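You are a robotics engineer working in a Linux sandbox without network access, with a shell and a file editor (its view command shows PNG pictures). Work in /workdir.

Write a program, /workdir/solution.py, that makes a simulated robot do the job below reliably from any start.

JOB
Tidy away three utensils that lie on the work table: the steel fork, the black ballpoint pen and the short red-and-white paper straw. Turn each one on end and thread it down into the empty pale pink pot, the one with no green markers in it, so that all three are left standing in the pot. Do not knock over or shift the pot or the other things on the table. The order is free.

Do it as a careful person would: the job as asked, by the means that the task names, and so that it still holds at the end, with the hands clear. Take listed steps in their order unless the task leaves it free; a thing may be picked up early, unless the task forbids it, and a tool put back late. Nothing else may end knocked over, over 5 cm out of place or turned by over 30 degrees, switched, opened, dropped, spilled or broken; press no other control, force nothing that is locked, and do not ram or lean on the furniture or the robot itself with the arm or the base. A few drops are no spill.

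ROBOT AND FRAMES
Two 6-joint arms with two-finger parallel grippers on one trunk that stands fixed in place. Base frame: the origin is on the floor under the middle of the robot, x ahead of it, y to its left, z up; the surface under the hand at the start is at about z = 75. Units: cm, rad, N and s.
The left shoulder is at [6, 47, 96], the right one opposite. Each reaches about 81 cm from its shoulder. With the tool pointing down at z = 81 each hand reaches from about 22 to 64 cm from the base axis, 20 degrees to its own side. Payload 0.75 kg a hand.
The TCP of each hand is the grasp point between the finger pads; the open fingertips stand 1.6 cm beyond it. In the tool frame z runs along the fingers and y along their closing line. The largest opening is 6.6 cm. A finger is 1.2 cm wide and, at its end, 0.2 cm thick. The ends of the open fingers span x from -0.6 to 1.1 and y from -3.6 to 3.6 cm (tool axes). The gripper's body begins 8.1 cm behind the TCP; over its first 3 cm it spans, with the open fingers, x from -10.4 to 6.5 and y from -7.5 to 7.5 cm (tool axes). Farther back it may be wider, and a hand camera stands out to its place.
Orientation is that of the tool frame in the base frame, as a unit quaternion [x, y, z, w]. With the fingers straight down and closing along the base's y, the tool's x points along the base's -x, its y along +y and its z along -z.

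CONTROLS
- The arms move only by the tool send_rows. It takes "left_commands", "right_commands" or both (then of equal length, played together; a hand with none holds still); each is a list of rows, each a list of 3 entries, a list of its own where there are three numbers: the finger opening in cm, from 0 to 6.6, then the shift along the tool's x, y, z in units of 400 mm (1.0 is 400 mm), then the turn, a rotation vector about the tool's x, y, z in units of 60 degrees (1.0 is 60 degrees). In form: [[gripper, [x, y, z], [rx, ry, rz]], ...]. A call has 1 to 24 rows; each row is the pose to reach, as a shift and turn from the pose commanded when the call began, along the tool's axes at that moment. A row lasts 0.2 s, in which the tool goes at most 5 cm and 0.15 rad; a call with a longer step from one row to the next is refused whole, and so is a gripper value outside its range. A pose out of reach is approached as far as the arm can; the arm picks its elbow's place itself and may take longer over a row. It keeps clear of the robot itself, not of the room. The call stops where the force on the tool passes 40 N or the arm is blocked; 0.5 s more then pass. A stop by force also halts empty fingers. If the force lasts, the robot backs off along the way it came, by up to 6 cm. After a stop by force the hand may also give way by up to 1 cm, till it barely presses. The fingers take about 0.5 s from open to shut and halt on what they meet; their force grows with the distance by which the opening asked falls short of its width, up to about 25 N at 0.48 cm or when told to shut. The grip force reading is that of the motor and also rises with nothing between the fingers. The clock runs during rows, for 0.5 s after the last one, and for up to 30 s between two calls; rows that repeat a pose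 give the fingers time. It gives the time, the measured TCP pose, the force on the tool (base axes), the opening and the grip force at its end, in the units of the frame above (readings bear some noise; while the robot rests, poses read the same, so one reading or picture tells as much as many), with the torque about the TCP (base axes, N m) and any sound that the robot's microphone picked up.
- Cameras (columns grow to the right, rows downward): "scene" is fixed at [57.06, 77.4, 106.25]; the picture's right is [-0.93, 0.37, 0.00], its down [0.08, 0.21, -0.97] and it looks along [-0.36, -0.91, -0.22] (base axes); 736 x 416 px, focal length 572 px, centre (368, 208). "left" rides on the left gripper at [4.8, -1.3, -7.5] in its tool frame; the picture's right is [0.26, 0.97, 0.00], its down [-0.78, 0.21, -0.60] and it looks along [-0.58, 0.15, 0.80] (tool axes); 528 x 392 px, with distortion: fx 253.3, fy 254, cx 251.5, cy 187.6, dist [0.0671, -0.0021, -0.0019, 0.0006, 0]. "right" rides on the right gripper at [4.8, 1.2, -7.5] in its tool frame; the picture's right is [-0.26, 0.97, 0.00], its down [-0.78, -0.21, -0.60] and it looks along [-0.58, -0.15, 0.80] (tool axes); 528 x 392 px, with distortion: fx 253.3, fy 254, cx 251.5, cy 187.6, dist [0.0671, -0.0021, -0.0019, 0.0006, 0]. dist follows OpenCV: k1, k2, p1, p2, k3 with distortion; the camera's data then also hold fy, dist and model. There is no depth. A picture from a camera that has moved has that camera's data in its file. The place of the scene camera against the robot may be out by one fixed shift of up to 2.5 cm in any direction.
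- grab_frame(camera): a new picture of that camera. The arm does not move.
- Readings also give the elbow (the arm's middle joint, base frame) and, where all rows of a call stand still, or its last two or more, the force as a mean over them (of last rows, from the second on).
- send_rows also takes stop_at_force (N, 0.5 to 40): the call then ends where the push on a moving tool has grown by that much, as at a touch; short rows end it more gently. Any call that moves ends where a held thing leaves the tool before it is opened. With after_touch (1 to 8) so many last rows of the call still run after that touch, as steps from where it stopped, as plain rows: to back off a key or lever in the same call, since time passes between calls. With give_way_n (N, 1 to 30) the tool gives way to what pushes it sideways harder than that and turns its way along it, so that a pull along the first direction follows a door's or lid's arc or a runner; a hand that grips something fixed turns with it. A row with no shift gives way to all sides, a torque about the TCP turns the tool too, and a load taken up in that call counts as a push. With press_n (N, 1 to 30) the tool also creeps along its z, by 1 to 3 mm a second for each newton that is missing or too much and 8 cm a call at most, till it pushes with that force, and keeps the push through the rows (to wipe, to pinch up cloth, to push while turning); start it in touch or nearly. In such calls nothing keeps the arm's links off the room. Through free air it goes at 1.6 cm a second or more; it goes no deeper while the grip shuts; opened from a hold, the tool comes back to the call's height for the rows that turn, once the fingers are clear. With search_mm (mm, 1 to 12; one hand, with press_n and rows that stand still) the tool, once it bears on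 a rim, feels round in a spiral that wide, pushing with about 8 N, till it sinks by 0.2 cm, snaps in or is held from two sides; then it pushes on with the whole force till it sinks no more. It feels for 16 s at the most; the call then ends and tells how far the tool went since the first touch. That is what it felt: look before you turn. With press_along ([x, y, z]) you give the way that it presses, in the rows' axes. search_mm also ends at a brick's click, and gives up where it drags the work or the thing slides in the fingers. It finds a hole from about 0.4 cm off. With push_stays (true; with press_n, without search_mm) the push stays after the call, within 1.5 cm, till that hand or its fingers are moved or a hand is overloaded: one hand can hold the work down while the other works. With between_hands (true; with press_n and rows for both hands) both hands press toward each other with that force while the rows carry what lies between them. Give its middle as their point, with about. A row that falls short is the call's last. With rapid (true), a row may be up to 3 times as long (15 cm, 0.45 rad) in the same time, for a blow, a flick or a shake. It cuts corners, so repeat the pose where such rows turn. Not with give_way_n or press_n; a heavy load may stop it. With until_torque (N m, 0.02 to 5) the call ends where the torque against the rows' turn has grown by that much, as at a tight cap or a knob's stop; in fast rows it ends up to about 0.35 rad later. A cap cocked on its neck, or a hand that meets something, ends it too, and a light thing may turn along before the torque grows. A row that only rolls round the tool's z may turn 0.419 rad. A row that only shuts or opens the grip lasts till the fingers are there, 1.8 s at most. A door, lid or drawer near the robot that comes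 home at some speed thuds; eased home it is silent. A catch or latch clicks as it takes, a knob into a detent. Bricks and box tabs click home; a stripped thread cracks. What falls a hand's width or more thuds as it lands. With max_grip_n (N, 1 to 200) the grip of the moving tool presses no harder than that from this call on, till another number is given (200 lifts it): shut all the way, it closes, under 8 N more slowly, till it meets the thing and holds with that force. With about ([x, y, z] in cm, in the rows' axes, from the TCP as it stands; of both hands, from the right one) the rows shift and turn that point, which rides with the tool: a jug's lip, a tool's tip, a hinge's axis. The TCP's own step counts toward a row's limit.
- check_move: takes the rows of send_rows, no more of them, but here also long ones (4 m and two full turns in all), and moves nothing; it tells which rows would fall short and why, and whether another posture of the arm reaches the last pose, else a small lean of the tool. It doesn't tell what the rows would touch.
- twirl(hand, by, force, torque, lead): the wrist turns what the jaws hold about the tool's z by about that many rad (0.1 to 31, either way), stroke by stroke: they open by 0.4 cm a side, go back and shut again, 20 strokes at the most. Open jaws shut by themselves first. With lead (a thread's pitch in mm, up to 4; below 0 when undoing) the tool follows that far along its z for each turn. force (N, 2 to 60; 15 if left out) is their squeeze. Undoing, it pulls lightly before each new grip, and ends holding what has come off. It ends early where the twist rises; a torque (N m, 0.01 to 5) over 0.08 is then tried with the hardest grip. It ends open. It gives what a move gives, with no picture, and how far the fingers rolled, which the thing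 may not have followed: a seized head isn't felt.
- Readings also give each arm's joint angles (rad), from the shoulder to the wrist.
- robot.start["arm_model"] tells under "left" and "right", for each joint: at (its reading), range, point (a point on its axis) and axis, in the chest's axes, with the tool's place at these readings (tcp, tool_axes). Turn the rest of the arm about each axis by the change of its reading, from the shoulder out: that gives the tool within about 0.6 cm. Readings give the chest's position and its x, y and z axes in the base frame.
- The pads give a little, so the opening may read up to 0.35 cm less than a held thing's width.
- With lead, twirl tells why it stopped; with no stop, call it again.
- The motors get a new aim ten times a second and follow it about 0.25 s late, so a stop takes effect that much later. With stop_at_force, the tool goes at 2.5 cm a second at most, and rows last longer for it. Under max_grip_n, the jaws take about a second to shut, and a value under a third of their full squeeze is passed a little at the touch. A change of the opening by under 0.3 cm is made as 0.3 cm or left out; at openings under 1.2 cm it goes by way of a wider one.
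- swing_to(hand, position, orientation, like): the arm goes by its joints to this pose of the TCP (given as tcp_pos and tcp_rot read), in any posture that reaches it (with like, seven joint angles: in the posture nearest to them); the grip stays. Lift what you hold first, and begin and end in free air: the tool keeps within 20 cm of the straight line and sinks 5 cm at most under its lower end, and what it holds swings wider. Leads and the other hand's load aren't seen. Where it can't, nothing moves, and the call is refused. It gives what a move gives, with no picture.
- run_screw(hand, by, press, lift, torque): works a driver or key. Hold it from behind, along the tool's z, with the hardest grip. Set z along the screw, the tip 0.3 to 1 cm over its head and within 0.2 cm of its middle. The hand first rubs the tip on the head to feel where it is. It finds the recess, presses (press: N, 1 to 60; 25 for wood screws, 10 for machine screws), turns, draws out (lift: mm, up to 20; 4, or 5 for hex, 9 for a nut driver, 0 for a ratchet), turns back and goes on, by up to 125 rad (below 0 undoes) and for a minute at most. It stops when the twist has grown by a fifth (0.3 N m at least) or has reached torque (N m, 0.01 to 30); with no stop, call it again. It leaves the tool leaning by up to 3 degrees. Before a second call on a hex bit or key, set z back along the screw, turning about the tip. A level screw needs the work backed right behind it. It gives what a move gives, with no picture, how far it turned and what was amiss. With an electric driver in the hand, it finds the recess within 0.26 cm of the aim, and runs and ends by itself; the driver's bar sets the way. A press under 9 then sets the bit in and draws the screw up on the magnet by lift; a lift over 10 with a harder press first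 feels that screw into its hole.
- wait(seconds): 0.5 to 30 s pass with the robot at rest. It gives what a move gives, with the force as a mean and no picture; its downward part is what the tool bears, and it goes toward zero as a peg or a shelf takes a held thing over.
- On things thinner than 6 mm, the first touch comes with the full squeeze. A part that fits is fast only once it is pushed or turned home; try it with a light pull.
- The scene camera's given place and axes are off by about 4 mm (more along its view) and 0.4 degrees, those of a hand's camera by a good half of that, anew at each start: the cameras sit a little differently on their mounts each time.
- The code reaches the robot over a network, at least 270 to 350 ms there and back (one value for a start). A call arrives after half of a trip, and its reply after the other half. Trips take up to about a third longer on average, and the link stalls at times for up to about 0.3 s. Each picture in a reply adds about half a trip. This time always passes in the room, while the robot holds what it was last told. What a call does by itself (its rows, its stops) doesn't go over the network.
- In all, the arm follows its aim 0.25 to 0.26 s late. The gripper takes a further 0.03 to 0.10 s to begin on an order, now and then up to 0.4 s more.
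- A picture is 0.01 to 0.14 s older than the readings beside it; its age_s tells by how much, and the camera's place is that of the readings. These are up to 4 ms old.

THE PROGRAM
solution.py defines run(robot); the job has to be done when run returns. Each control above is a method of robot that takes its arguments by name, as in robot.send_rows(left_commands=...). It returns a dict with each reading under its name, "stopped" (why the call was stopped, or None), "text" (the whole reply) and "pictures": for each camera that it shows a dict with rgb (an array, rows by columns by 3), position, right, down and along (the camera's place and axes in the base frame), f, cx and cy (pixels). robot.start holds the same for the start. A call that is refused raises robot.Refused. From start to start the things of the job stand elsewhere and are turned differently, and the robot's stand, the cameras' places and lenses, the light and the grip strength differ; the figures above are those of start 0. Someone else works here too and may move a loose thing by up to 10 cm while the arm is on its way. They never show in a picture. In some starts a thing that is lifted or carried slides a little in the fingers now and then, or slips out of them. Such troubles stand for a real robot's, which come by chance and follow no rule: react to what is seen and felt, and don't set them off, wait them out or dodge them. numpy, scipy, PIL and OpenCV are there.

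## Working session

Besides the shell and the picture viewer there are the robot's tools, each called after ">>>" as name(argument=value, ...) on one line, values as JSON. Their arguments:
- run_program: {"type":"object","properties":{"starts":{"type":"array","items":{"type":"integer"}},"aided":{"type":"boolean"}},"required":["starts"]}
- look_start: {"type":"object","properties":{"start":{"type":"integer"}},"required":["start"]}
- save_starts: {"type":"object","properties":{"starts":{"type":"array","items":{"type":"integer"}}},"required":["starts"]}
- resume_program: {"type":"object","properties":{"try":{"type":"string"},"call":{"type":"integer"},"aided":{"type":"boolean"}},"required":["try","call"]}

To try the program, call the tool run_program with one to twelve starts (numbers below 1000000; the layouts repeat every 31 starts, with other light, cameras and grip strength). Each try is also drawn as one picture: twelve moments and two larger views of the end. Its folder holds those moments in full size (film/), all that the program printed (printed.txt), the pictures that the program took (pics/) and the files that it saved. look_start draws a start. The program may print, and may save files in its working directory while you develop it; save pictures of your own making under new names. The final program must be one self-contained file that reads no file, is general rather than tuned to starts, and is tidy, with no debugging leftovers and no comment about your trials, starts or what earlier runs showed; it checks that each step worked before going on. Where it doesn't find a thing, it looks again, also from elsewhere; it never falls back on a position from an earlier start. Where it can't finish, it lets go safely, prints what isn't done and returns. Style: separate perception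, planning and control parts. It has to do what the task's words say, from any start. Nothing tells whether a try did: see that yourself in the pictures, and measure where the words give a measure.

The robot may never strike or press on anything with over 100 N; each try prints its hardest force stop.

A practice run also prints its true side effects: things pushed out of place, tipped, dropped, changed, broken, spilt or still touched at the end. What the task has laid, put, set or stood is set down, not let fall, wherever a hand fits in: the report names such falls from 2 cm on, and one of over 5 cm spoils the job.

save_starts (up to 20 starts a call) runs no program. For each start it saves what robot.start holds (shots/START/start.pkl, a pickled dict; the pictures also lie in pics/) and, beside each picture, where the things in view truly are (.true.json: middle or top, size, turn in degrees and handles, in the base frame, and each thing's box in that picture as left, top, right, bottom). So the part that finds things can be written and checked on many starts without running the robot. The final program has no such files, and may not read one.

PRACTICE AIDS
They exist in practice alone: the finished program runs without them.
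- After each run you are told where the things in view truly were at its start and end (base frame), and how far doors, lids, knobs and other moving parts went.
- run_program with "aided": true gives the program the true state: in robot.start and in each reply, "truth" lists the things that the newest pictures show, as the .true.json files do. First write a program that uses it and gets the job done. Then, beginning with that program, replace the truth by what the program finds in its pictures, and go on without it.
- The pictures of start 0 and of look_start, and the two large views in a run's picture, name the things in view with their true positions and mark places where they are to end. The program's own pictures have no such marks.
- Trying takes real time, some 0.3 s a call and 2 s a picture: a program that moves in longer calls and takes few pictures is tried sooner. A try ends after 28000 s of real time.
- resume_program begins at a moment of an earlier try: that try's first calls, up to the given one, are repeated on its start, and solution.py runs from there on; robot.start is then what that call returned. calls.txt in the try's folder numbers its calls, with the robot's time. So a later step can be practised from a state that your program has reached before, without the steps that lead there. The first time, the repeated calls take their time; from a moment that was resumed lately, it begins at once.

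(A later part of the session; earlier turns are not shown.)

```bash
cd /workdir && cat build.sh && awk 'length>120' src/*.py; wc -l src/*.py; cat src/a_head.py src/b_map.py
```

```text
#!/bin/sh
cd /workdir; cat src/a_head.py src/b_map.py src/c_find.py src/d_plan.py src/e_control.py src/f_job.py $* > solution.py; python -c "import solution"; rm -f notes.txt; wc -l solution.py
  293 src/a_head.py
  310 src/b_map.py
  289 src/c_find.py
  346 src/d_plan.py
  186 src/e_control.py
  342 src/f_job.py
 1766 total
"""Stand the paper straw, the ballpoint pen and the fork in the empty pot.

Parts: geometry, perception (table map, finders), planning (clearance, grasps,
insertions, routes), control (hands) and the job that ties them together.
Lengths are in cm, angles in rad and places in the base frame unless said otherwise.
"""
import functools
import itertools
import math
from dataclasses import dataclass, field, replace

import cv2
import numpy as np
from scipy.optimize import least_squares
from scipy.spatial.transform import Rotation

SIDES = ("left", "right")
TABLE_Z = 75.0
SURFACE_Z = TABLE_Z + 0.1       # between the bare table and the cards on it
CLUTTER_Z = TABLE_Z + 3.4       # top of the low things that lie about
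TALL_Z = TABLE_Z + 12           # and of the cups and bottles within reach
UP = np.array([0.0, 0.0, 1.0])
rad = math.radians

POT_RADIUS = 3.75
POT_BORE = 3.25
POT_RIM_Z = TABLE_Z + 8.8
POT_FLOOR_Z = TABLE_Z + 0.7

PLINTH_FRONT_X = 18.2
PLINTH_BOTTOM_Z = 77.0
PLINTH_TOP_Z = 83.3
COLUMNS = ((0, 0, 4), (4, 47, 9), (4, -47, 9))    # x, y and radius of the pole and the arms' bases

OPEN = 6.6
FINGERTIP = np.array([0.85, 0.0, 1.6])    # tool frame: the tip's corner on the camera's side


@dataclass(frozen=True, eq=False)
class Kind:
    """A utensil's measures and the way it rests. Its foot is the end that goes into the pot.

    Kinds of one name are equal: they are the same utensil, resting on another side.
    """
    name: str
    profile: tuple          # (distance from the foot, half width, curl away from its axis)
    rest: tuple             # height of the axis at the foot, and its slope
    hold: float             # from the foot to the grip
    gaps: tuple             # finger gaps that mean it is held, by its edges or its faces
    squeeze: float          # N
    opening: float          # finger gap for the approach
    stiffness: float        # reluctance to let the closing fingers turn it
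    curl: tuple = (0, 0)    # the way it curls: to its left, and up

    def __eq__(self, other):
        return isinstance(other, Kind) and self.name == other.name

    def __hash__(self):
        return hash(self.name)

    @property
    def length(self):
        return self.profile[-1][0]

    @property
    def radius(self):
        """Half the width of the part that enters the pot."""
        return max(half for at, half, _ in self.profile if at < POT_RIM_Z - POT_FLOOR_Z)

    @property
    def reversible(self):
        return not any(self.curl)

    @property
    def on_edge(self):
        return self.curl[0] != 0

    @property
    def release(self):
        """Finger gap for letting go."""
        return round(2 * self.half_width(self.hold) + 1.85, 1)

    def half_width(self, at):
        return np.interp(at, *np.array(self.profile).T[:2])

    def bow(self, at):
        return self.curl[0] * np.interp(at, *np.array(self.profile).T[::2])

    def rise(self, at):
        return self.rest[0] + self.rest[1] * at + self.curl[1] * np.interp(at, *np.array(self.profile).T[::2])


STRAW = Kind("straw", ((0, 0.35, 0), (10.2, 0.35, 0)),
             rest=(0.35, 0), hold=8.6, gaps=(0.3, 1.1), squeeze=8, opening=3.0, stiffness=1.0)
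PEN = Kind("pen", ((0, 0.1, 0), (1.3, 0.4, 0), (12.5, 0.4, 0), (12.8, 0.46, 0), (15.5, 0.33, 0)),
           rest=(0.42, 0), hold=9.2, gaps=(0.3, 1.3), squeeze=200, opening=3.0, stiffness=1.5)
FORK = Kind("fork", ((0, 0.3, 0), (0.7, 0.6, 0), (1.7, 0.77, 0), (5, 0.55, 0), (8, 0.38, 0), (10, 0.33, 0),
                     (11, 0.65, 0), (12, 1.15, 0.04), (13, 1.3, 0.06), (15, 1.3, 0.2), (16.5, 1.17, 0.62),
                     (18.2, 1.0, 1.41)),
            rest=(0.15, 0.083), hold=9.0, gaps=(0.02, 2.9), squeeze=200, opening=4.0, stiffness=5.0, curl=(0, -1))
FALLEN_FORKS = (replace(FORK, rest=(0.1, 0), hold=16.3, opening=4.8, curl=(0, 1)),    # only the tines are off the table
                replace(FORK, rest=(0.7, 0.043), opening=4.8, curl=(1, 0)),
                replace(FORK, rest=(0.7, 0.043), opening=4.8, curl=(-1, 0)))
FORK_ON_RIM = replace(FORK, rest=(0.9, -0.05))
STRIPE_PITCH = 2.75         # of the straw's red helix


# ============================================================================
# Geometry
# ============================================================================

def unit(v):
    v = np.asarray(v, float)
    return v / np.linalg.norm(v)


def heading(angle):
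    return np.array([math.cos(angle), math.sin(angle), 0.0])


def azimuth(v):
    return math.atan2(v[1], v[0])


def wrap(angle):
    return (angle + math.pi) % (2 * math.pi) - math.pi


def rot(vector):
    return cv2.Rodrigues(np.array(vector, float))[0]


def rotvec(matrix):
    return Rotation.from_matrix(matrix).as_rotvec()


def rot_x(a):
    c, s = math.cos(a), math.sin(a)
    return np.array([[1, 0, 0], [0, c, -s], [0, s, c]])


def rot_y(a):
    c, s = math.cos(a), math.sin(a)
    return np.array([[c, 0, s], [0, 1, 0], [-s, 0, c]])


def rot_z(a):
    c, s = math.cos(a), math.sin(a)
    return np.array([[c, -s, 0], [s, c, 0], [0, 0, 1]])


def tool_axes(facing, lean, roll=0.0):
    """Fingers down, the camera looking toward `facing`; `lean` tips the fingers that way."""
    return rot_z(facing) @ rot_x(roll) @ rot_y(-lean) @ np.diag([-1.0, 1.0, -1.0])


def lowest_tip(axes):
    """The lower corner of the fingertips, in the tool frame, for a tool that is turned so."""
    return FINGERTIP * [axes[2, 0] < 0, 1, 1]


@dataclass
class Pose:
    p: np.ndarray
    R: np.ndarray

    def apply(self, points):
        return np.asarray(points, float) @ self.R.T + self.p

    def local(self, points):
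        return (np.asarray(points, float) - self.p) @ self.R

    def then(self, other):
        return Pose(self.apply(other.p), self.R @ other.R)

    def inverse(self):
        return Pose(-self.p @ self.R, self.R.T)

    def shifted(self, by):
        return Pose(self.p + by, self.R)

    def toward(self, other, share):
        turn = rotvec(self.R.T @ other.R)
        return Pose(self.p + share * (other.p - self.p), self.R @ rot(share * turn))

    def apart(self, other):
        """Distance and angle to another pose."""
        cosine = (np.sum(self.R * other.R) - 1) / 2
        return np.linalg.norm(other.p - self.p), math.acos(min(1.0, max(-1.0, cosine)))


@dataclass
class Rod:
    """A utensil's place, in the base frame or, when held, in the tool frame."""
    kind: Kind
    foot: np.ndarray
    head: np.ndarray

    @classmethod
    def lying(cls, kind, middle, angle):
        """On the table, its head toward that azimuth."""
        middle = np.array([middle[0], middle[1], SURFACE_Z + kind.rise(0)])
        return cls(kind, middle - heading(angle) * kind.length / 2, middle + heading(angle) * kind.length / 2)

    @property
    def middle(self):
        return (self.foot + self.head) / 2

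    @property
    def footward(self):
        return unit(self.foot - self.head)

    def points(self, count=12):
        return np.linspace(self.foot, self.head, count)

    def on_table(self):
        """Laid flat below where it is."""
        return Rod.lying(self.kind, self.middle, azimuth(self.head - self.foot))

    def reversed(self):
        return Rod(self.kind, self.head, self.foot)

    def shifted(self, by):
        return Rod(self.kind, self.foot + by, self.head + by)

    def carried_by(self, pose):
        return Rod(self.kind, pose.apply(self.foot), pose.apply(self.head))

    def distance(self, points):
        """From points to its axis."""
        span = self.head - self.foot
        share = np.clip((points - self.foot) @ span / (span @ span), 0, 1)
        return np.linalg.norm(points - self.foot - share[..., None] * span, axis=-1)


class Kinematics:
    """Closed-form model of one arm, elbow up. Joint vectors have six entries."""

    LINK_TO_TOOL = np.array([[0.0, 0, 1], [0, 1, 0], [-1, 0, 0]])
    JOINTS = [0, 1, 3, 4, 5, 6]

    def __init__(self, start, side):
        model = start["arm_model"][side]
        points = np.array(model["point"])
        at = np.array(model["at"])[self.JOINTS]
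        self.low, self.high = np.array(model["range"])[self.JOINTS].T
        self.low[4] = 0.15          # a straighter wrist could turn over
        self.sense = model["axis"][0][2]
        self.shoulder = points[1] + start["chest position"]
        upper, fore = points[3] - points[1], points[5] - points[3]
        self.upper, self.fore = np.linalg.norm(upper), np.linalg.norm(fore)
        self.hand = np.linalg.norm(model["tcp"] - points[5])
        out = heading(self.sense * at[0])
        self.upper_zero = math.atan2(upper @ out, upper[2]) - at[1]
        self.fore_zero = math.atan2(-fore[2], fore @ out) - at[1] - at[2]

    def links(self, q):
        """Elbow, wrist and tool pose."""
        waist = rot_z(self.sense * q[0])
        rise, dip = q[1] + self.upper_zero, q[1] + q[2] + self.fore_zero
        elbow = self.shoulder + waist @ [math.sin(rise), 0, math.cos(rise)] * self.upper
        wrist = elbow + waist @ [math.cos(dip), 0, -math.sin(dip)] * self.fore
        axes = (waist @ rot_y(dip) @ rot_x(self.sense * q[3]) @ rot_y(q[4])
                @ rot_x(self.sense * q[5]) @ self.LINK_TO_TOOL)
        return elbow, wrist, Pose(wrist + self.hand * axes[:, 2], axes)

    def pose(self, q):
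        return self.links(q)[2]

    def stretch(self, pose):
        """How far the wrist is short of the arm's full reach."""
        wrist = pose.p - self.hand * pose.R[:, 2] - self.shoulder
        return self.upper + self.fore - np.linalg.norm(wrist)

    def joints(self, pose):
        """Joint angles for a pose, limits aside; beyond reach, those of the stretched arm."""
        wrist = pose.p - self.hand * pose.R[:, 2] - self.shoulder
        waist, out = azimuth(wrist), math.hypot(wrist[0], wrist[1])
        span = np.linalg.norm(wrist)
        cosine = (self.upper ** 2 + span ** 2 - self.fore ** 2) / (2 * self.upper * span)
        rise = math.atan2(out, wrist[2]) - math.acos(min(1.0, cosine))
        dip = math.atan2(self.upper * math.cos(rise) - wrist[2], out - self.upper * math.sin(rise))
        rest = (rot_z(waist) @ rot_y(dip)).T @ pose.R @ self.LINK_TO_TOOL.T
        shoulder = rise - self.upper_zero
        return np.array([self.sense * waist, shoulder, dip - self.fore_zero - shoulder,
                         self.sense * math.atan2(rest[1, 0], -rest[2, 0]),
                         math.acos(min(1.0, max(-1.0, rest[0, 0]))),
                         self.sense * math.atan2(rest[0, 1], rest[0, 2])])

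    def slack(self, q):
        """Least distance of the joints from their limits and from a straight elbow."""
        return min((q - self.low).min(), (self.high - q).min(), q[2] - 0.42)


# ============================================================================
# Perception: pictures, and the table map that calibrates arms and cameras
# ============================================================================

def finger_hulls(gap):
    """Convex pieces that cover the two fingers, in the tool frame."""
    blade = ([(x, y, 1.6) for x in (0.0, 0.85) for y in (0.0, 0.2)]
             + [(x, y, -4.2) for x in (-2.1, 2.0) for y in (0.55, 2.6)])
    bulge = [(1.1 + 1.35 * math.cos(a), y, -4.75 + 1.35 * math.sin(a))
             for a in np.radians([-60, -20, 20, 60, 100]) for y in (0.7, 3.0)]
    root = [(x, y, z) for x, z in ((2.3, -4.2), (-2.1, -4.2), (1.8, -7.0), (-2.7, -7.0))
            for y in (0.6, 2.8)]
    return [(np.array(piece) + [0, gap / 2, 0]) * [1, sign, 1]
            for piece in (blade, bulge, root) for sign in (1, -1)]


def tones(rgb):
    """Logarithmic lightness, warmth (red over blue) and crimson (red and blue over green)."""
    red, green, blue = np.moveaxis(np.log(rgb + 8), -1, 0)
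    return np.stack([(red + green + blue) / 3, red - blue, red + blue - 2 * green], axis=-1)


class Grid:
    """A level raster: column numbers grow with x, row numbers with y."""

    def __init__(self, low, high, cell):
        self.cell = cell
        self.origin = np.array(low[:2], float)
        self.size = tuple(max(1, int(round((high[k] - low[k]) / cell))) for k in (0, 1))

    @classmethod
    def around(cls, centre, reach, cell):
        centre = np.asarray(centre[:2], float)
        return cls(centre - reach, centre + reach, cell)

    def places(self, cells):
        return self.origin + self.cell * np.asarray(cells, float)

    def cells(self, places):
        return (np.asarray(places, float)[..., :2] - self.origin) / self.cell

    def lookup(self, raster, places):
        cells = np.clip(np.rint(self.cells(places)).astype(int), 0, np.subtract(self.size, 1))
        return raster[cells[:, 1], cells[:, 0]]

    def mesh(self):
        return np.meshgrid(*(np.float32(self.origin[k] + self.cell * np.arange(self.size[k]))
                             for k in (0, 1)))


class View:
    """One undistorted picture of a hand camera, with the camera's best known pose."""

    def __init__(self, picture, side, gap):
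        self.side, self.gap = side, gap
        self.K = np.array([[picture["f"], 0, picture["cx"]],
                           [0, picture.get("fy", picture["f"]), picture["cy"]], [0, 0, 1]])
        raw = np.ascontiguousarray(picture["rgb"], np.uint8)
        dist = np.array(picture.get("dist", np.zeros(5)), float)
        self.rgb = cv2.undistort(raw, self.K, dist)
        self.frame = cv2.undistort(np.full(raw.shape[:2], 255, np.uint8), self.K, dist) == 255
        axes = np.array([picture["right"], picture["down"], picture["along"]], float).T
        self.reported = Pose(np.array(picture["position"], float), Rotation.from_matrix(axes).as_matrix())
        self.camera = self.reported
        self.tool = None            # true pose of the tool
        self.q = None               # joint readings
        self.clear = None           # pixels that the fingers do not cover
        self.nudge = np.zeros(6)    # what the arm's calibration leaves unexplained

    @property
    def tones(self):
        return tones(cv2.GaussianBlur(np.float32(self.rgb), (0, 0), 0.6))

    def mask_fingers(self, mount, margin=7):
        covered = np.uint8(~self.frame)
        for hull in finger_hulls(self.gap):
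            points = mount.local(hull)
            points[:, 2] = np.maximum(points[:, 2], 0.3)
            pixels = (points / points[:, 2:]) @ self.K.T
            cv2.fillConvexPoly(covered, cv2.convexHull(np.int32(pixels[:, :2])), 1)
        grown = cv2.dilate(covered, cv2.getStructuringElement(cv2.MORPH_ELLIPSE, (2 * margin + 1,) * 2))
        self.clear = np.uint8(grown == 0)

    def pixels(self, points):
        local = self.camera.local(points)
        depth = np.maximum(local[..., 2:], 1e-3)
        return (local / depth)[..., :2] @ self.K[:2, :2].T + self.K[:2, 2]

    def sees(self, points):
        """Which points are in the picture and covered by neither the fingers nor the plinth."""
        x, z, eye = points[..., 0], points[..., 2], self.camera.p
        exposed = (x > PLINTH_FRONT_X) | ((PLINTH_FRONT_X - x) * (eye[2] - z) < (PLINTH_BOTTOM_Z - z) * (eye[0] - x))
        pixels = np.rint(np.clip(self.pixels(points), -1, 9999)).astype(int)
        rows, columns = self.clear.shape
        u, v = pixels[..., 0], pixels[..., 1]
        inside = (u >= 0) & (u < columns) & (v >= 0) & (v < rows)
        return exposed & inside & (self.clear[v.clip(0, rows - 1), u.clip(0, columns - 1)] > 0)

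    def sample(self, image, points):
        """Values of an image of this view at a table of 3-D points; NaN where they are hidden."""
        pixels = np.float32(np.clip(self.pixels(points), -10, 9999))
        values = np.float32(cv2.remap(image, pixels[..., 0], pixels[..., 1], cv2.INTER_LINEAR))
        values[~self.sees(points)] = np.nan
        return values

    def homography(self, z=TABLE_Z, camera=None):
        """From (x, y) on a level plane to pixels."""
        camera = camera or self.camera
        return self.K @ np.c_[camera.R[0], camera.R[1], (z * UP - camera.p) @ camera.R]

    def rectify(self, image, grid, z=TABLE_Z, slant=1.6):
        """The image as seen from straight above on a level plane, and where that is valid."""
        to_plane = np.array([[grid.cell, 0, grid.origin[0]], [0, grid.cell, grid.origin[1]], [0, 0, 1]])
        warp = self.homography(z) @ to_plane
        eye, along = self.camera.p, self.camera.R[:, 2]
        height = eye[2] - z
        shrink = grid.cell * self.K[0, 0] / max(height, 1.0)
        if shrink > 1.2:
            image = cv2.GaussianBlur(image, (0, 0), 0.4 * shrink)
        flat = cv2.warpPerspective(image, warp, grid.size, flags=cv2.INTER_LINEAR | cv2.WARP_INVERSE_MAP)
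        valid = cv2.warpPerspective(self.clear, warp, grid.size,
                                    flags=cv2.INTER_NEAREST | cv2.WARP_INVERSE_MAP) > 0
        x, y = grid.mesh()
        x, y = x - eye[0], y - eye[1]
        valid &= (x * x + y * y < (slant * height) ** 2) & (x * along[0] + y * along[1] > height * along[2])
        return flat, valid


def transfer(homography, points):
    mapped = np.c_[points, np.ones(len(points))] @ homography.T
    return mapped[:, :2] / mapped[:, 2:]


def masked_blur(image, weight, sigma):
    total = cv2.GaussianBlur(weight, (0, 0), sigma) + 1e-4
    if image.ndim == 3:
        weight, total = weight[..., None], total[..., None]
    return cv2.GaussianBlur(image * weight, (0, 0), sigma) / total


def texture(view, grid):
    """Band-passed, contrast-normalised top view of the table, and where it is valid."""
    grey = np.log(np.float32(view.rgb).mean(axis=2) + 10)
    flat, valid = view.rectify(grey, grid)
    weight = np.float32(valid & (grid.mesh()[0] > PLINTH_FRONT_X + 1))
    band = masked_blur(flat, weight, 0.8) - masked_blur(flat, weight, 4)
    return band / np.sqrt(masked_blur(band * band, weight, 4) + 1e-5) * weight, weight


def peak_offset(before, peak, after):
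    return 0.5 * (before - after) / (before - 2 * peak + after - 1e-9)


def match_views(first, second, grid, search, most=90):
    """Pixel pairs at which two views show the same spot of the table, or None."""
    half, reach = 12, int(math.ceil(search / grid.cell))
    (a, a_ok), (b, b_ok) = texture(first, grid), texture(second, grid)
    window = (2 * half + 1,) * 2
    shared = cv2.blur(a_ok, window) * cv2.blur(b_ok, window) > 0.85
    step = max(7, int(math.sqrt(shared.sum() / most)))
    pad = half + reach
    a, b = np.pad(a, pad), np.pad(b, pad)
    pairs = []
    for row, column in np.argwhere(shared[::step, ::step]) * step:
        patch = a[row + reach:row + reach + window[0], column + reach:column + reach + window[0]]
        scores = cv2.matchTemplate(b[row:row + 2 * pad + 1, column:column + 2 * pad + 1],
                                   patch, cv2.TM_CCOEFF_NORMED)
        _, best, _, (i, j) = cv2.minMaxLoc(scores)
        if best > 0.5 and 0 < min(i, j) and max(i, j) < 2 * reach:
            pairs.append((column, row, column + i - reach + peak_offset(*scores[j, i - 1:i + 2]),
                          row + j - reach + peak_offset(*scores[j - 1:j + 2, i])))
    if len(pairs) < 12:
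        return None
    pairs = np.array(pairs, float)
    found, inliers = cv2.findHomography(pairs[:, :2], pairs[:, 2:], cv2.RANSAC, 1.0)
    if found is None or inliers.sum() < max(12, 0.35 * len(pairs)):
        return None
    pairs = pairs[inliers.ravel() > 0]
    return (transfer(first.homography(), grid.places(pairs[:, :2])),
            transfer(second.homography(), grid.places(pairs[:, 2:])))


class TableMap:
    """Ties the hand cameras' pictures together by the table's texture.

    The adjustment yields, for each arm, the offsets of its joint readings, the shift of
    its base and the seat of its camera, and with them the true pose of tool and camera.
    """

    ARM_PRIOR = np.r_[0.03, 0.01, 0.01, 0.06, 0.06, 0.07, [0.4] * 3, [0.18] * 3, [0.004] * 3]
    VIEW_PRIOR = np.r_[[0.06] * 3, [0.0025] * 3]
    AREA = Grid((PLINTH_FRONT_X, -80), (100, 80), 1.0)

    def __init__(self, start, arms):
        self.arms = arms
        self.errors = {side: np.zeros(len(self.ARM_PRIOR)) for side in SIDES}
        self.mounts = {}
        for side in SIDES:
            model = start["arm_model"][side]
            tool = arms[side].pose(np.array(model["at"])[Kinematics.JOINTS])
            self.mounts[side] = tool.inverse().then(View(start["pictures"][side], side, OPEN).reported)
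        self.views, self.links = [], {}

    def true_pose(self, side, readings, errors=None):
        errors = self.errors[side] if errors is None else errors
        return self.arms[side].pose(readings + errors[:6]).shifted(errors[6:9])

    def readings(self, side, pose):
        """Joint readings at which the tool truly has this pose."""
        errors = self.errors[side]
        return self.arms[side].joints(pose.shifted(-errors[6:9])) - errors[:6]

    def mount(self, side, errors=None):
        errors = self.errors[side] if errors is None else errors
        return Pose(self.mounts[side].p + errors[9:12], rot(errors[12:]) @ self.mounts[side].R)

    def _poses(self, view, errors, nudge):
        tool = self.true_pose(view.side, view.q, errors)
        tool = Pose(tool.p + nudge[:3], rot(nudge[3:]) @ tool.R)
        return tool, tool.then(self.mount(view.side, errors))

    def _place(self, view):
        view.tool, view.camera = self._poses(view, self.errors[view.side], view.nudge)

    def view(self, picture, side, gap):
        """A view posed by the calibration as it stands."""
        view = View(picture, side, gap)
        view.q = self.arms[side].joints(view.reported.then(self.mounts[side].inverse()))
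        view.mask_fingers(self.mount(side))
        self._place(view)
        return view

    def add(self, view, search=0.9):
        """Take a view into the map; tells whether it could be tied to earlier ones."""
        self.views.append(view)
        tied = self._link(len(self.views) - 1, search)
        if tied:
            self._adjust()
        return tied

    def rebuild(self):
        """Match all views anew, now that their poses are roughly right."""
        self.links = {}
        for index in range(1, len(self.views)):
            self._link(index, 0.9)
        self._adjust()

    def _link(self, index, search, partners=3):
        view = self.views[index]
        blank = np.zeros(view.clear.shape, np.uint8)
        seen = [other.rectify(blank, self.AREA)[1] for other in self.views[:index + 1]]
        overlaps = [seen[index] & other for other in seen[:index]]
        tied = 0
        for other in np.argsort([-overlap.sum() for overlap in overlaps])[:partners + 2]:
            cells = np.argwhere(overlaps[other])[:, ::-1]
            if len(cells) < 50 or tied == partners:
                break
            grid = Grid(self.AREA.places(cells.min(axis=0)) - search,
                        self.AREA.places(cells.max(axis=0)) + search, 0.15 if search < 2 else 0.22)
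            pairs = match_views(view, self.views[other], grid, search)
            if pairs is not None:
                self.links[index, other] = pairs
                tied += 1
        return tied > 0

    def _adjust(self, rounds=4):
        """Robust Gauss-Newton over both arms' errors and every view's nudge."""
        size = len(self.ARM_PRIOR)
        prior = np.r_[np.tile(self.ARM_PRIOR, 2), np.tile(self.VIEW_PRIOR, len(self.views))]
        for _ in range(rounds):
            state = np.concatenate([self.errors[side] for side in SIDES] + [v.nudge for v in self.views])
            normal, gradient = np.diag(prior ** -2.0), state / prior ** 2
            planes = [self._plane_slopes(view) for view in self.views]
            columns = [np.r_[size * SIDES.index(view.side) + np.arange(size), 2 * size + 6 * k + np.arange(6)]
                       for k, view in enumerate(self.views)]
            for (i, j), (at_i, at_j) in self.links.items():
                for source, target, origin, goal in ((i, j, at_i, at_j), (j, i, at_j, at_i)):
                    misfit, slopes = self._transfer_misfit(planes[source], planes[target], origin, goal)
                    weight = 0.5 / (1 + misfit ** 2)
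                    both = np.r_[columns[source], columns[target]]
                    np.add.at(normal, np.ix_(both, both), slopes.T @ (slopes * weight[:, None]))
                    np.add.at(gradient, both, slopes.T @ (misfit * weight))
            state = state - np.linalg.solve(normal, gradient)
            self.errors = {side: state[size * k:size * (k + 1)] for k, side in enumerate(SIDES)}
            for view, nudge in zip(self.views, state[2 * size:].reshape(-1, 6)):
                view.nudge = nudge
                self._place(view)

    def _plane_slopes(self, view, step=1e-5):
        """The view's table homography and its derivatives by the arm's errors and the nudge."""
        state = np.r_[self.errors[view.side], view.nudge]
        plane = view.homography()
        moved = [view.homography(camera=self._poses(view, x[:-6], x[-6:])[1])
                 for x in state + step * np.eye(len(state))]
        return plane, (np.array(moved) - plane) / step

    @staticmethod
    def _transfer_misfit(source, target, origin, goal):
        inverse = np.linalg.inv(source[0])
        across = target[0] @ inverse
        changes = np.concatenate([-across @ source[1] @ inverse, target[1] @ inverse])
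        points = np.c_[origin, np.ones(len(origin))]
        mapped = points @ across.T
        pixels = mapped[:, :2] / mapped[:, 2:]
        moved = np.einsum("kab,nb->nak", changes, points)
        slopes = (moved[:, :2] - pixels[..., None] * moved[:, 2:]) / mapped[:, 2:, None]
        return (pixels - goal).ravel(), slopes.reshape(-1, len(changes))
```

```bash
cd /workdir && cat src/c_find.py
```

```text
# ============================================================================
# Perception: finding things
# ============================================================================

LIGHT, WARMTH, CRIMSON = range(3)
EDGE_IN, EDGE_OUT = 0.22, 0.34      # how far inside and outside an outline its tones are compared
WORKSPACE = ((PLINTH_FRONT_X - 4, -62), (74, 62))
SEARCH_STEPS = np.array(list(itertools.product(np.linspace(-1.5, 1.5, 7), *[np.linspace(-0.5, 0.5, 7)] * 2)))
LIKELY, SURE = 0.35, 0.62           # fits that are worth a closer look, and that settle it
BACKED, PROVEN = 0.42, 0.5          # fits, shared by two views of the pot, that bear out a guess or need none


def ramp(value, start, end):
    return np.clip((value - start) / (end - start), 0, 1)


def mean_seen(values, credit=0.0):
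    """Mean along the last axis; a hidden value (NaN) counts as that share of the mean of the others."""
    hidden = np.isnan(values).mean(axis=-1)
    return np.nan_to_num(values).mean(axis=-1) * (1 + credit * hidden / np.maximum(1 - hidden, 0.4))


def top_view(views, grid, z):
    """Median of the views' tones as seen from above on a level plane; NaN where none sees it."""
    layers = []
    for view in views:
        flat, valid = view.rectify(view.tones, grid, z)
        layers.append(np.where(valid[..., None], flat, np.nan))
    layers = np.sort(layers, axis=0)
    count = np.isfinite(layers).sum(axis=0, keepdims=True)
    return sum(np.take_along_axis(layers, k, axis=0)[0] for k in (np.maximum(count - 1, 0) // 2, count // 2)) / 2


def find_clutter(views):
    """Two masks over TableMap.AREA, thin things aside: where there is no bare table, and
    where something dark stands that may be tall."""
    top = top_view(views, TableMap.AREA, TABLE_Z + 0.5)
    step = top - np.median(top[top[..., WARMTH] > np.nanmedian(top[..., WARMTH]) - 0.1], axis=0)
    bare = ((step > (-0.9, -0.22, -0.2)) & (step < (0.6, 0.4, 0.3))).all(axis=-1)
    block = np.ones((3, 3), np.uint8)
    covered = cv2.dilate(cv2.morphologyEx(np.uint8(~bare), cv2.MORPH_OPEN, block), block)
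    cross = cv2.getStructuringElement(cv2.MORPH_CROSS, (3, 3))
    dark, black = (cv2.morphologyEx(np.uint8(step[..., LIGHT] < level), cv2.MORPH_OPEN, cross)
                   for level in (-0.28, -0.8))
    patches = cv2.connectedComponents(dark)[1]
    shade_or_floor = np.isin(patches, patches[:, :2])
    off_plinth = TableMap.AREA.mesh()[0] > PLINTH_FRONT_X + 5
    return covered > 0, np.where(shade_or_floor, (black > 0) & off_plinth, dark > 0)


# ---- utensils ----

def edge_evidence(kind, inner, outer):
    """How much the tones on either side of an edge speak for the outline of that utensil."""
    step = inner - outer
    if kind is STRAW:
        return 2 * ramp(step[..., CRIMSON], 0.12, 0.5)      # only half of its length is red
    table_or_paper = np.maximum(ramp(outer[..., WARMTH], 0.3, 0.45), ramp(outer[..., LIGHT], 4.5, 4.8))
    greyer = ramp(-step[..., WARMTH], 0.05, 0.25)
    if kind is PEN:
        darker = ramp(-step[..., LIGHT], 0.1, 0.55) * ramp(inner[..., LIGHT], 4.9, 4.5)
        return np.maximum(darker, 0.5 * greyer) * table_or_paper
    if kind.on_edge:                                        # it mirrors the table
        return np.maximum(ramp(-step[..., LIGHT], 0.04, 0.22), ramp(step[..., WARMTH], 0.04, 0.18)) * table_or_paper
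    shaded = ramp(np.abs(step[..., LIGHT]), 0.06, 0.26)
    return np.maximum(greyer, 0.8 * shaded) * ramp(inner[..., WARMTH], 0.8, 0.6) * table_or_paper


def outline_evidence(kind, view, feet, heads, start=0.0, lying=True):
    """Edge evidence by side, place and station, from `start` to the head, for many places of a utensil."""
    at = np.linspace(start + 0.2, kind.length - 0.2, 36)
    axis = (heads - feet)[:, None] / kind.length
    offsets = (kind.rise(at) - kind.rise(0))[:, None] * UP + kind.bow(at)[:, None] * np.cross(UP, axis)
    centres = feet[:, None] + at[:, None] * axis + lying * offsets
    across = np.cross(axis, UP if lying and kind.curl[1] else centres - view.camera.p)
    across /= np.linalg.norm(across, axis=-1, keepdims=True)
    half = kind.half_width(at)[:, None]
    if lying and kind.on_edge:
        half = half * np.hypot(across[..., 2:], 0.5)        # its shadow widens it
    return np.array([edge_evidence(kind, view.sample(view.tones, centres + np.maximum(half - EDGE_IN, 0) * way),
                                   view.sample(view.tones, centres + (half + EDGE_OUT) * way))
                     for way in (across, -across)])


def outline_fit(kind, view, feet, heads, **options):
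    """How well each place fits a view: both edges have to show, in each third of the length."""
    sides = mean_seen(outline_evidence(kind, view, feet, heads, **options).reshape(2, len(feet), 3, -1), 0.85)
    return np.mean(np.sqrt(0.7 * sides.min(axis=0) + 0.3 * sides.max(axis=0)), axis=-1) ** 2


def displaced(rod, steps):
    """Feet and heads of a lying rod after steps (along it, foot sideways, head sideways)."""
    along = -rod.footward
    left = np.cross(UP, along)
    return (rod.foot + steps[:, :1] * along + steps[:, 1:2] * left,
            rod.head + steps[:, :1] * along + steps[:, 2:] * left)


def overrun(kind, view, feet, heads):
    """How much the outline seems to go on beyond the ends of each lying place."""
    beyond = np.array([0.3, 0.6, 1.0, 1.6, 2.4])[:, None]
    axis = (heads - feet)[:, None] / kind.length
    across = np.cross(UP, axis) * (2 * kind.radius + 0.2)
    total = 0
    for centres in (feet[:, None] - beyond * axis, heads[:, None] + beyond * axis):
        inner, *outers = (view.sample(view.tones, centres + way * across) for way in (0, 1, -1))
        total = total + mean_seen(np.minimum(*(edge_evidence(kind, inner, outer) for outer in outers))) / 2
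    return total


def rough_places(kind, top, grid, count=8):
    """The likeliest (middle, azimuth of the head) of a utensil in a top view."""
    along, lateral = 0.6, (EDGE_IN + EDGE_OUT) / 3
    at = np.arange(0.3, kind.length, along)
    share, stride = (0.5, 7) if kind.on_edge else (1, 3)        # on edge, it merges with its shadow
    rows = np.rint((share * kind.half_width(at) - EDGE_IN).clip(0) / lateral).astype(int)
    kernel = np.zeros((2 * rows.max() + 1, len(at)), np.float32)
    kernel[rows.max() + rows, np.arange(len(at))] = 1 / len(at)
    reach = grid.cell * np.hypot(*grid.size) / 2
    centre = grid.places(np.array(grid.size) / 2)
    lattice = np.stack(np.meshgrid(np.arange(-reach, reach, along), np.arange(-reach, reach, lateral)), axis=-1)
    found = []
    for angle in np.radians(np.arange(0, 180, 3)):
        places = centre + lattice @ rot_z(angle)[:2, :2].T
        cells = np.float32(grid.cells(places))
        turned = cv2.remap(top, cells[..., 0], cells[..., 1], cv2.INTER_LINEAR, borderValue=(np.nan,) * 3)
        edges = [np.nan_to_num(edge_evidence(kind, turned, np.roll(turned, shift, axis=0)))
                 for shift in (-stride, stride)]
        for way in (1, -1):
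            scores = np.minimum(cv2.filter2D(edges[0], -1, kernel[:, ::way]),
                                cv2.filter2D(edges[1], -1, kernel[::-1, ::way]))
            for _ in range(2):
                _, score, _, (column, row) = cv2.minMaxLoc(scores)
                found.append((score, places[row, column], angle + (way < 0) * math.pi))
                scores[max(row - 15, 0):row + 15, max(column - 15, 0):column + 15] = 0
    chosen = []
    for score, middle, angle in sorted(found, key=lambda entry: -entry[0]):
        if score > 0.2 and all(np.linalg.norm(middle - other) > 4 or abs(wrap(angle - turn)) > 0.5
                               for other, turn in chosen):
            chosen.append((middle, angle))
    return chosen[:count]


def refine_lying(rod, views):
    """The best-fitting place near a rough one, as (fit, rod)."""
    kind, line = rod.kind, rod.points()
    views = sorted(views, key=lambda view: -view.sees(line).mean() ** 4 / np.linalg.norm(view.camera.p - rod.middle))
    views = [view for view in views[:2] if view.sees(line).mean() > 0.9] or views[:1]
    for scale in (1.0, 0.45, 0.2):
        feet, heads = displaced(rod, scale * SEARCH_STEPS)
        fits = np.mean([outline_fit(kind, view, feet, heads) * (1 - 0.6 * overrun(kind, view, feet, heads))
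                        for view in views], axis=0)
        weights = np.exp((fits - fits.max()) / 0.01)
        foot, head = (np.average(ends, axis=0, weights=weights) for ends in (feet, heads))
        rod = Rod.lying(kind, (foot + head) / 2, azimuth(head - foot))
    if kind is STRAW:
        rod = rod.shifted(stripe_centre(views[0], rod) * rod.footward)
    return fits.max() * (0.87 if kind.on_edge else 1), rod       # a plain dark line proves less


def stripe_centre(view, rod, step=0.05):
    """How far footward of the rod's middle that of the straw is, from where its stripes are cut off."""
    at = np.arange(-STRAW.length / 2 - 1.5, STRAW.length / 2 + 1.5, step)
    crimson = view.sample(view.tones, (rod.middle + at[:, None] * rod.footward)[None])[0, :, CRIMSON]
    if not np.isfinite(crimson).all():
        return 0.0
    red = ramp(crimson, *np.percentile(crimson, [30, 85]) + [0, 1e-3])
    wave = np.exp(2j * math.pi * at / STRIPE_PITCH)
    stripes = (wave * np.conj(red @ wave)).real > 0
    gain = np.convolve(stripes * (2 * red - 1), np.ones(round(STRAW.length / step)), "valid")
    best = np.flatnonzero(gain > gain.max() - 1.0)
    return (best.mean() - (len(gain) - 1) / 2) * step


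def find_lying(kind, views, near=None):
    """Sightings (fit, rod) of a utensil on the table, anywhere or close to a point; the best first."""
    grid = Grid(*WORKSPACE, 0.2) if near is None else Grid.around(near, 11 + kind.length / 2, 0.15)
    top = top_view(views, grid, SURFACE_Z + kind.rise(kind.length / 2))
    if kind.on_edge:
        top[grid.mesh()[0] < PLINTH_FRONT_X + 3] = np.nan       # the plinth's edge looks much like it
    sightings = [refine_lying(Rod.lying(kind, *place), views) for place in rough_places(kind, top, grid)]
    return sorted((entry for entry in sightings if entry[0] > LIKELY), key=lambda entry: -entry[0])


def presence(rod, view):
    """How well the part of a lying rod's place that a view shows still holds it."""
    fits = []
    for way in [rod, rod.reversed()][:1 + rod.kind.reversible]:
        feet, heads = displaced(way, SEARCH_STEPS * [0.5, 1.2, 1.2])
        thirds = outline_evidence(rod.kind, view, feet, heads).reshape(2, len(feet), 3, -1)
        thirds = np.concatenate(thirds, axis=-1)
        worst = np.where(np.isnan(thirds).mean(axis=-1) < 0.6, mean_seen(thirds, 1.0), 1.0).min(axis=-1)
        whole = mean_seen(thirds.reshape(len(feet), -1), 1.0)
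        fits.append(np.minimum(worst, whole) - overrun(rod.kind, view, feet, heads))
    return np.max(fits)


def stances(kind):
    """Feet and heads, from the middle of the rim, of a utensil that leans on that or stands upright."""
    def floor(spacing):
        return np.array([(x, y, POT_FLOOR_Z - POT_RIM_Z) for x, y in itertools.product(
            np.arange(-3, 3.1, spacing), repeat=2) if math.hypot(x, y) < POT_BORE - 0.6])

    spots = floor(0.5)
    rests = [(POT_BORE - 0.4) * heading(angle) for angle in np.radians(np.arange(0, 360, 3))]
    spots, rests = np.repeat(spots, len(rests), axis=0), np.tile(rests, (len(spots), 1))
    axes = (rests - spots) / np.linalg.norm(rests - spots, axis=1, keepdims=True)
    leaning = np.sum(axes * rests, axis=1) > 0.7
    feet, heads = spots[leaning], (spots + kind.length * axes)[leaning]
    if kind is STRAW:
        feet, heads = np.vstack([feet, floor(0.2)]), np.vstack([heads, floor(0.2) + kind.length * UP])
    return feet, heads


def find_standing(kind, sights):
    """The best sighting (fit, rod) of a utensil in the pot that two sights agree on.

    A sight is a view with the pot's place in it.
    """
    feet, heads = stances(kind)
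    start = 3.0 if kind is STRAW else 10.0
    votes = []
    for view, pot in sights:
        rays = pot + heads - view.camera.p
        broadside = np.linalg.norm(np.cross(heads - feet, rays), axis=1) / np.linalg.norm(rays, axis=1) / kind.length
        fits = outline_fit(kind, view, pot + feet, pot + heads, start=start, lying=False)
        votes.append(ramp(broadside, 0.1, 0.35) * np.array([fits, np.ones_like(fits)]))
    pairs = [first + second for first, second in itertools.combinations(votes, 2)]
    fits = np.max([total / np.maximum(weight, 1) for total, weight in pairs], axis=0)
    return fits.max(), Rod(kind, feet[fits.argmax()], heads[fits.argmax()]).shifted(sights[-1][1])


def find_bridging(kind, sights):
    """The best sighting (fit, rod) of a utensil that lies across the pot's rim, by its two free ends."""
    kind = FORK_ON_RIM if kind == FORK else kind
    angles, ahead, aside = (values.reshape(-1, 1) for values in np.meshgrid(
        np.radians(np.arange(0, 360, 3)), np.arange(-2, 2.1), np.arange(-3, 3.1, 0.25)))
    axes = np.hstack([np.cos(angles), np.sin(angles), 0 * angles])
    feet = (ahead - kind.length / 2) * axes + aside * np.cross(UP, axes) + kind.rise(0) * UP
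    heads = feet + kind.length * axes
    ends = []
    for view, pot in sights:
        edges = outline_evidence(kind, view, pot + feet, pot + heads).min(axis=0)
        ends.append([mean_seen(edges[:, :7], 0.85), mean_seen(edges[:, -7:], 0.85)])
    fits = np.mean(ends, axis=0).min(axis=0)
    return fits.max(), Rod(kind, feet[fits.argmax()], heads[fits.argmax()]).shifted(sights[-1][1])


# ---- the pot ----

def rim_fit(view, grid):
    """For each cell, how much the view shows the pot's pale rim centred there."""
    margin = math.ceil(4.3 / grid.cell)
    wide = Grid(grid.places((-margin, -margin)), grid.places(np.add(grid.size, margin)), grid.cell)
    flat, valid = view.rectify(view.tones, wide, POT_RIM_Z, slant=2.0)
    pale = np.where(valid, flat[..., LIGHT] - 0.4 * flat[..., WARMTH], np.nan)
    middle = (POT_RADIUS + POT_BORE) / 2
    votes = []
    for angle in np.linspace(0, 2 * math.pi, 32, endpoint=False):
        inner, rim, outer = (cv2.getRectSubPix(pale, grid.size, tuple(
            (np.array(wide.size) - 1) / 2 + radius * heading(angle)[:2] / grid.cell))
            for radius in (middle - 0.55, middle, middle + 0.55))
        votes.append(np.sqrt(ramp(rim - inner, 0.02, 0.25) * (0.2 + 0.8 * ramp(rim - outer, 0.0, 0.25))))
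    return mean_seen(np.stack(votes, axis=-1), 0.5)


def green_share(view, centre):
    """Share of green in and over a pot's mouth."""
    flat, valid = view.rectify(view.tones, Grid.around(centre, 5, 0.2), POT_RIM_Z, slant=2.0)
    return np.mean(valid & (flat[..., CRIMSON] < -0.7) & (flat[..., WARMTH] < 0.2))


def find_pot(views, near=None):
    """Sightings (fit, middle of the rim) of a pot without green markers; the best first."""
    grid = Grid(*WORKSPACE, 0.25) if near is None else Grid.around(near, 12, 0.2)
    fits = np.array([rim_fit(view, grid) for view in views])
    sightings = []
    for _ in range(3):
        index, row, column = np.unravel_index(fits.argmax(), fits.shape)
        fits[:, max(row - 12, 0):row + 12, max(column - 12, 0):column + 12] = 0
        fine = Grid.around(grid.places((column, row)), 0.5, 0.06)
        close = rim_fit(views[index], fine)
        weights = np.exp((close - close.max()) / 0.03)
        centre = np.array([np.average(axis, weights=weights) for axis in fine.mesh()] + [POT_RIM_Z])
        if close.max() > LIKELY and green_share(views[index], centre) < 0.01:
            sightings.append((close.max(), centre))
    return sorted(sightings, key=lambda entry: -entry[0])
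```

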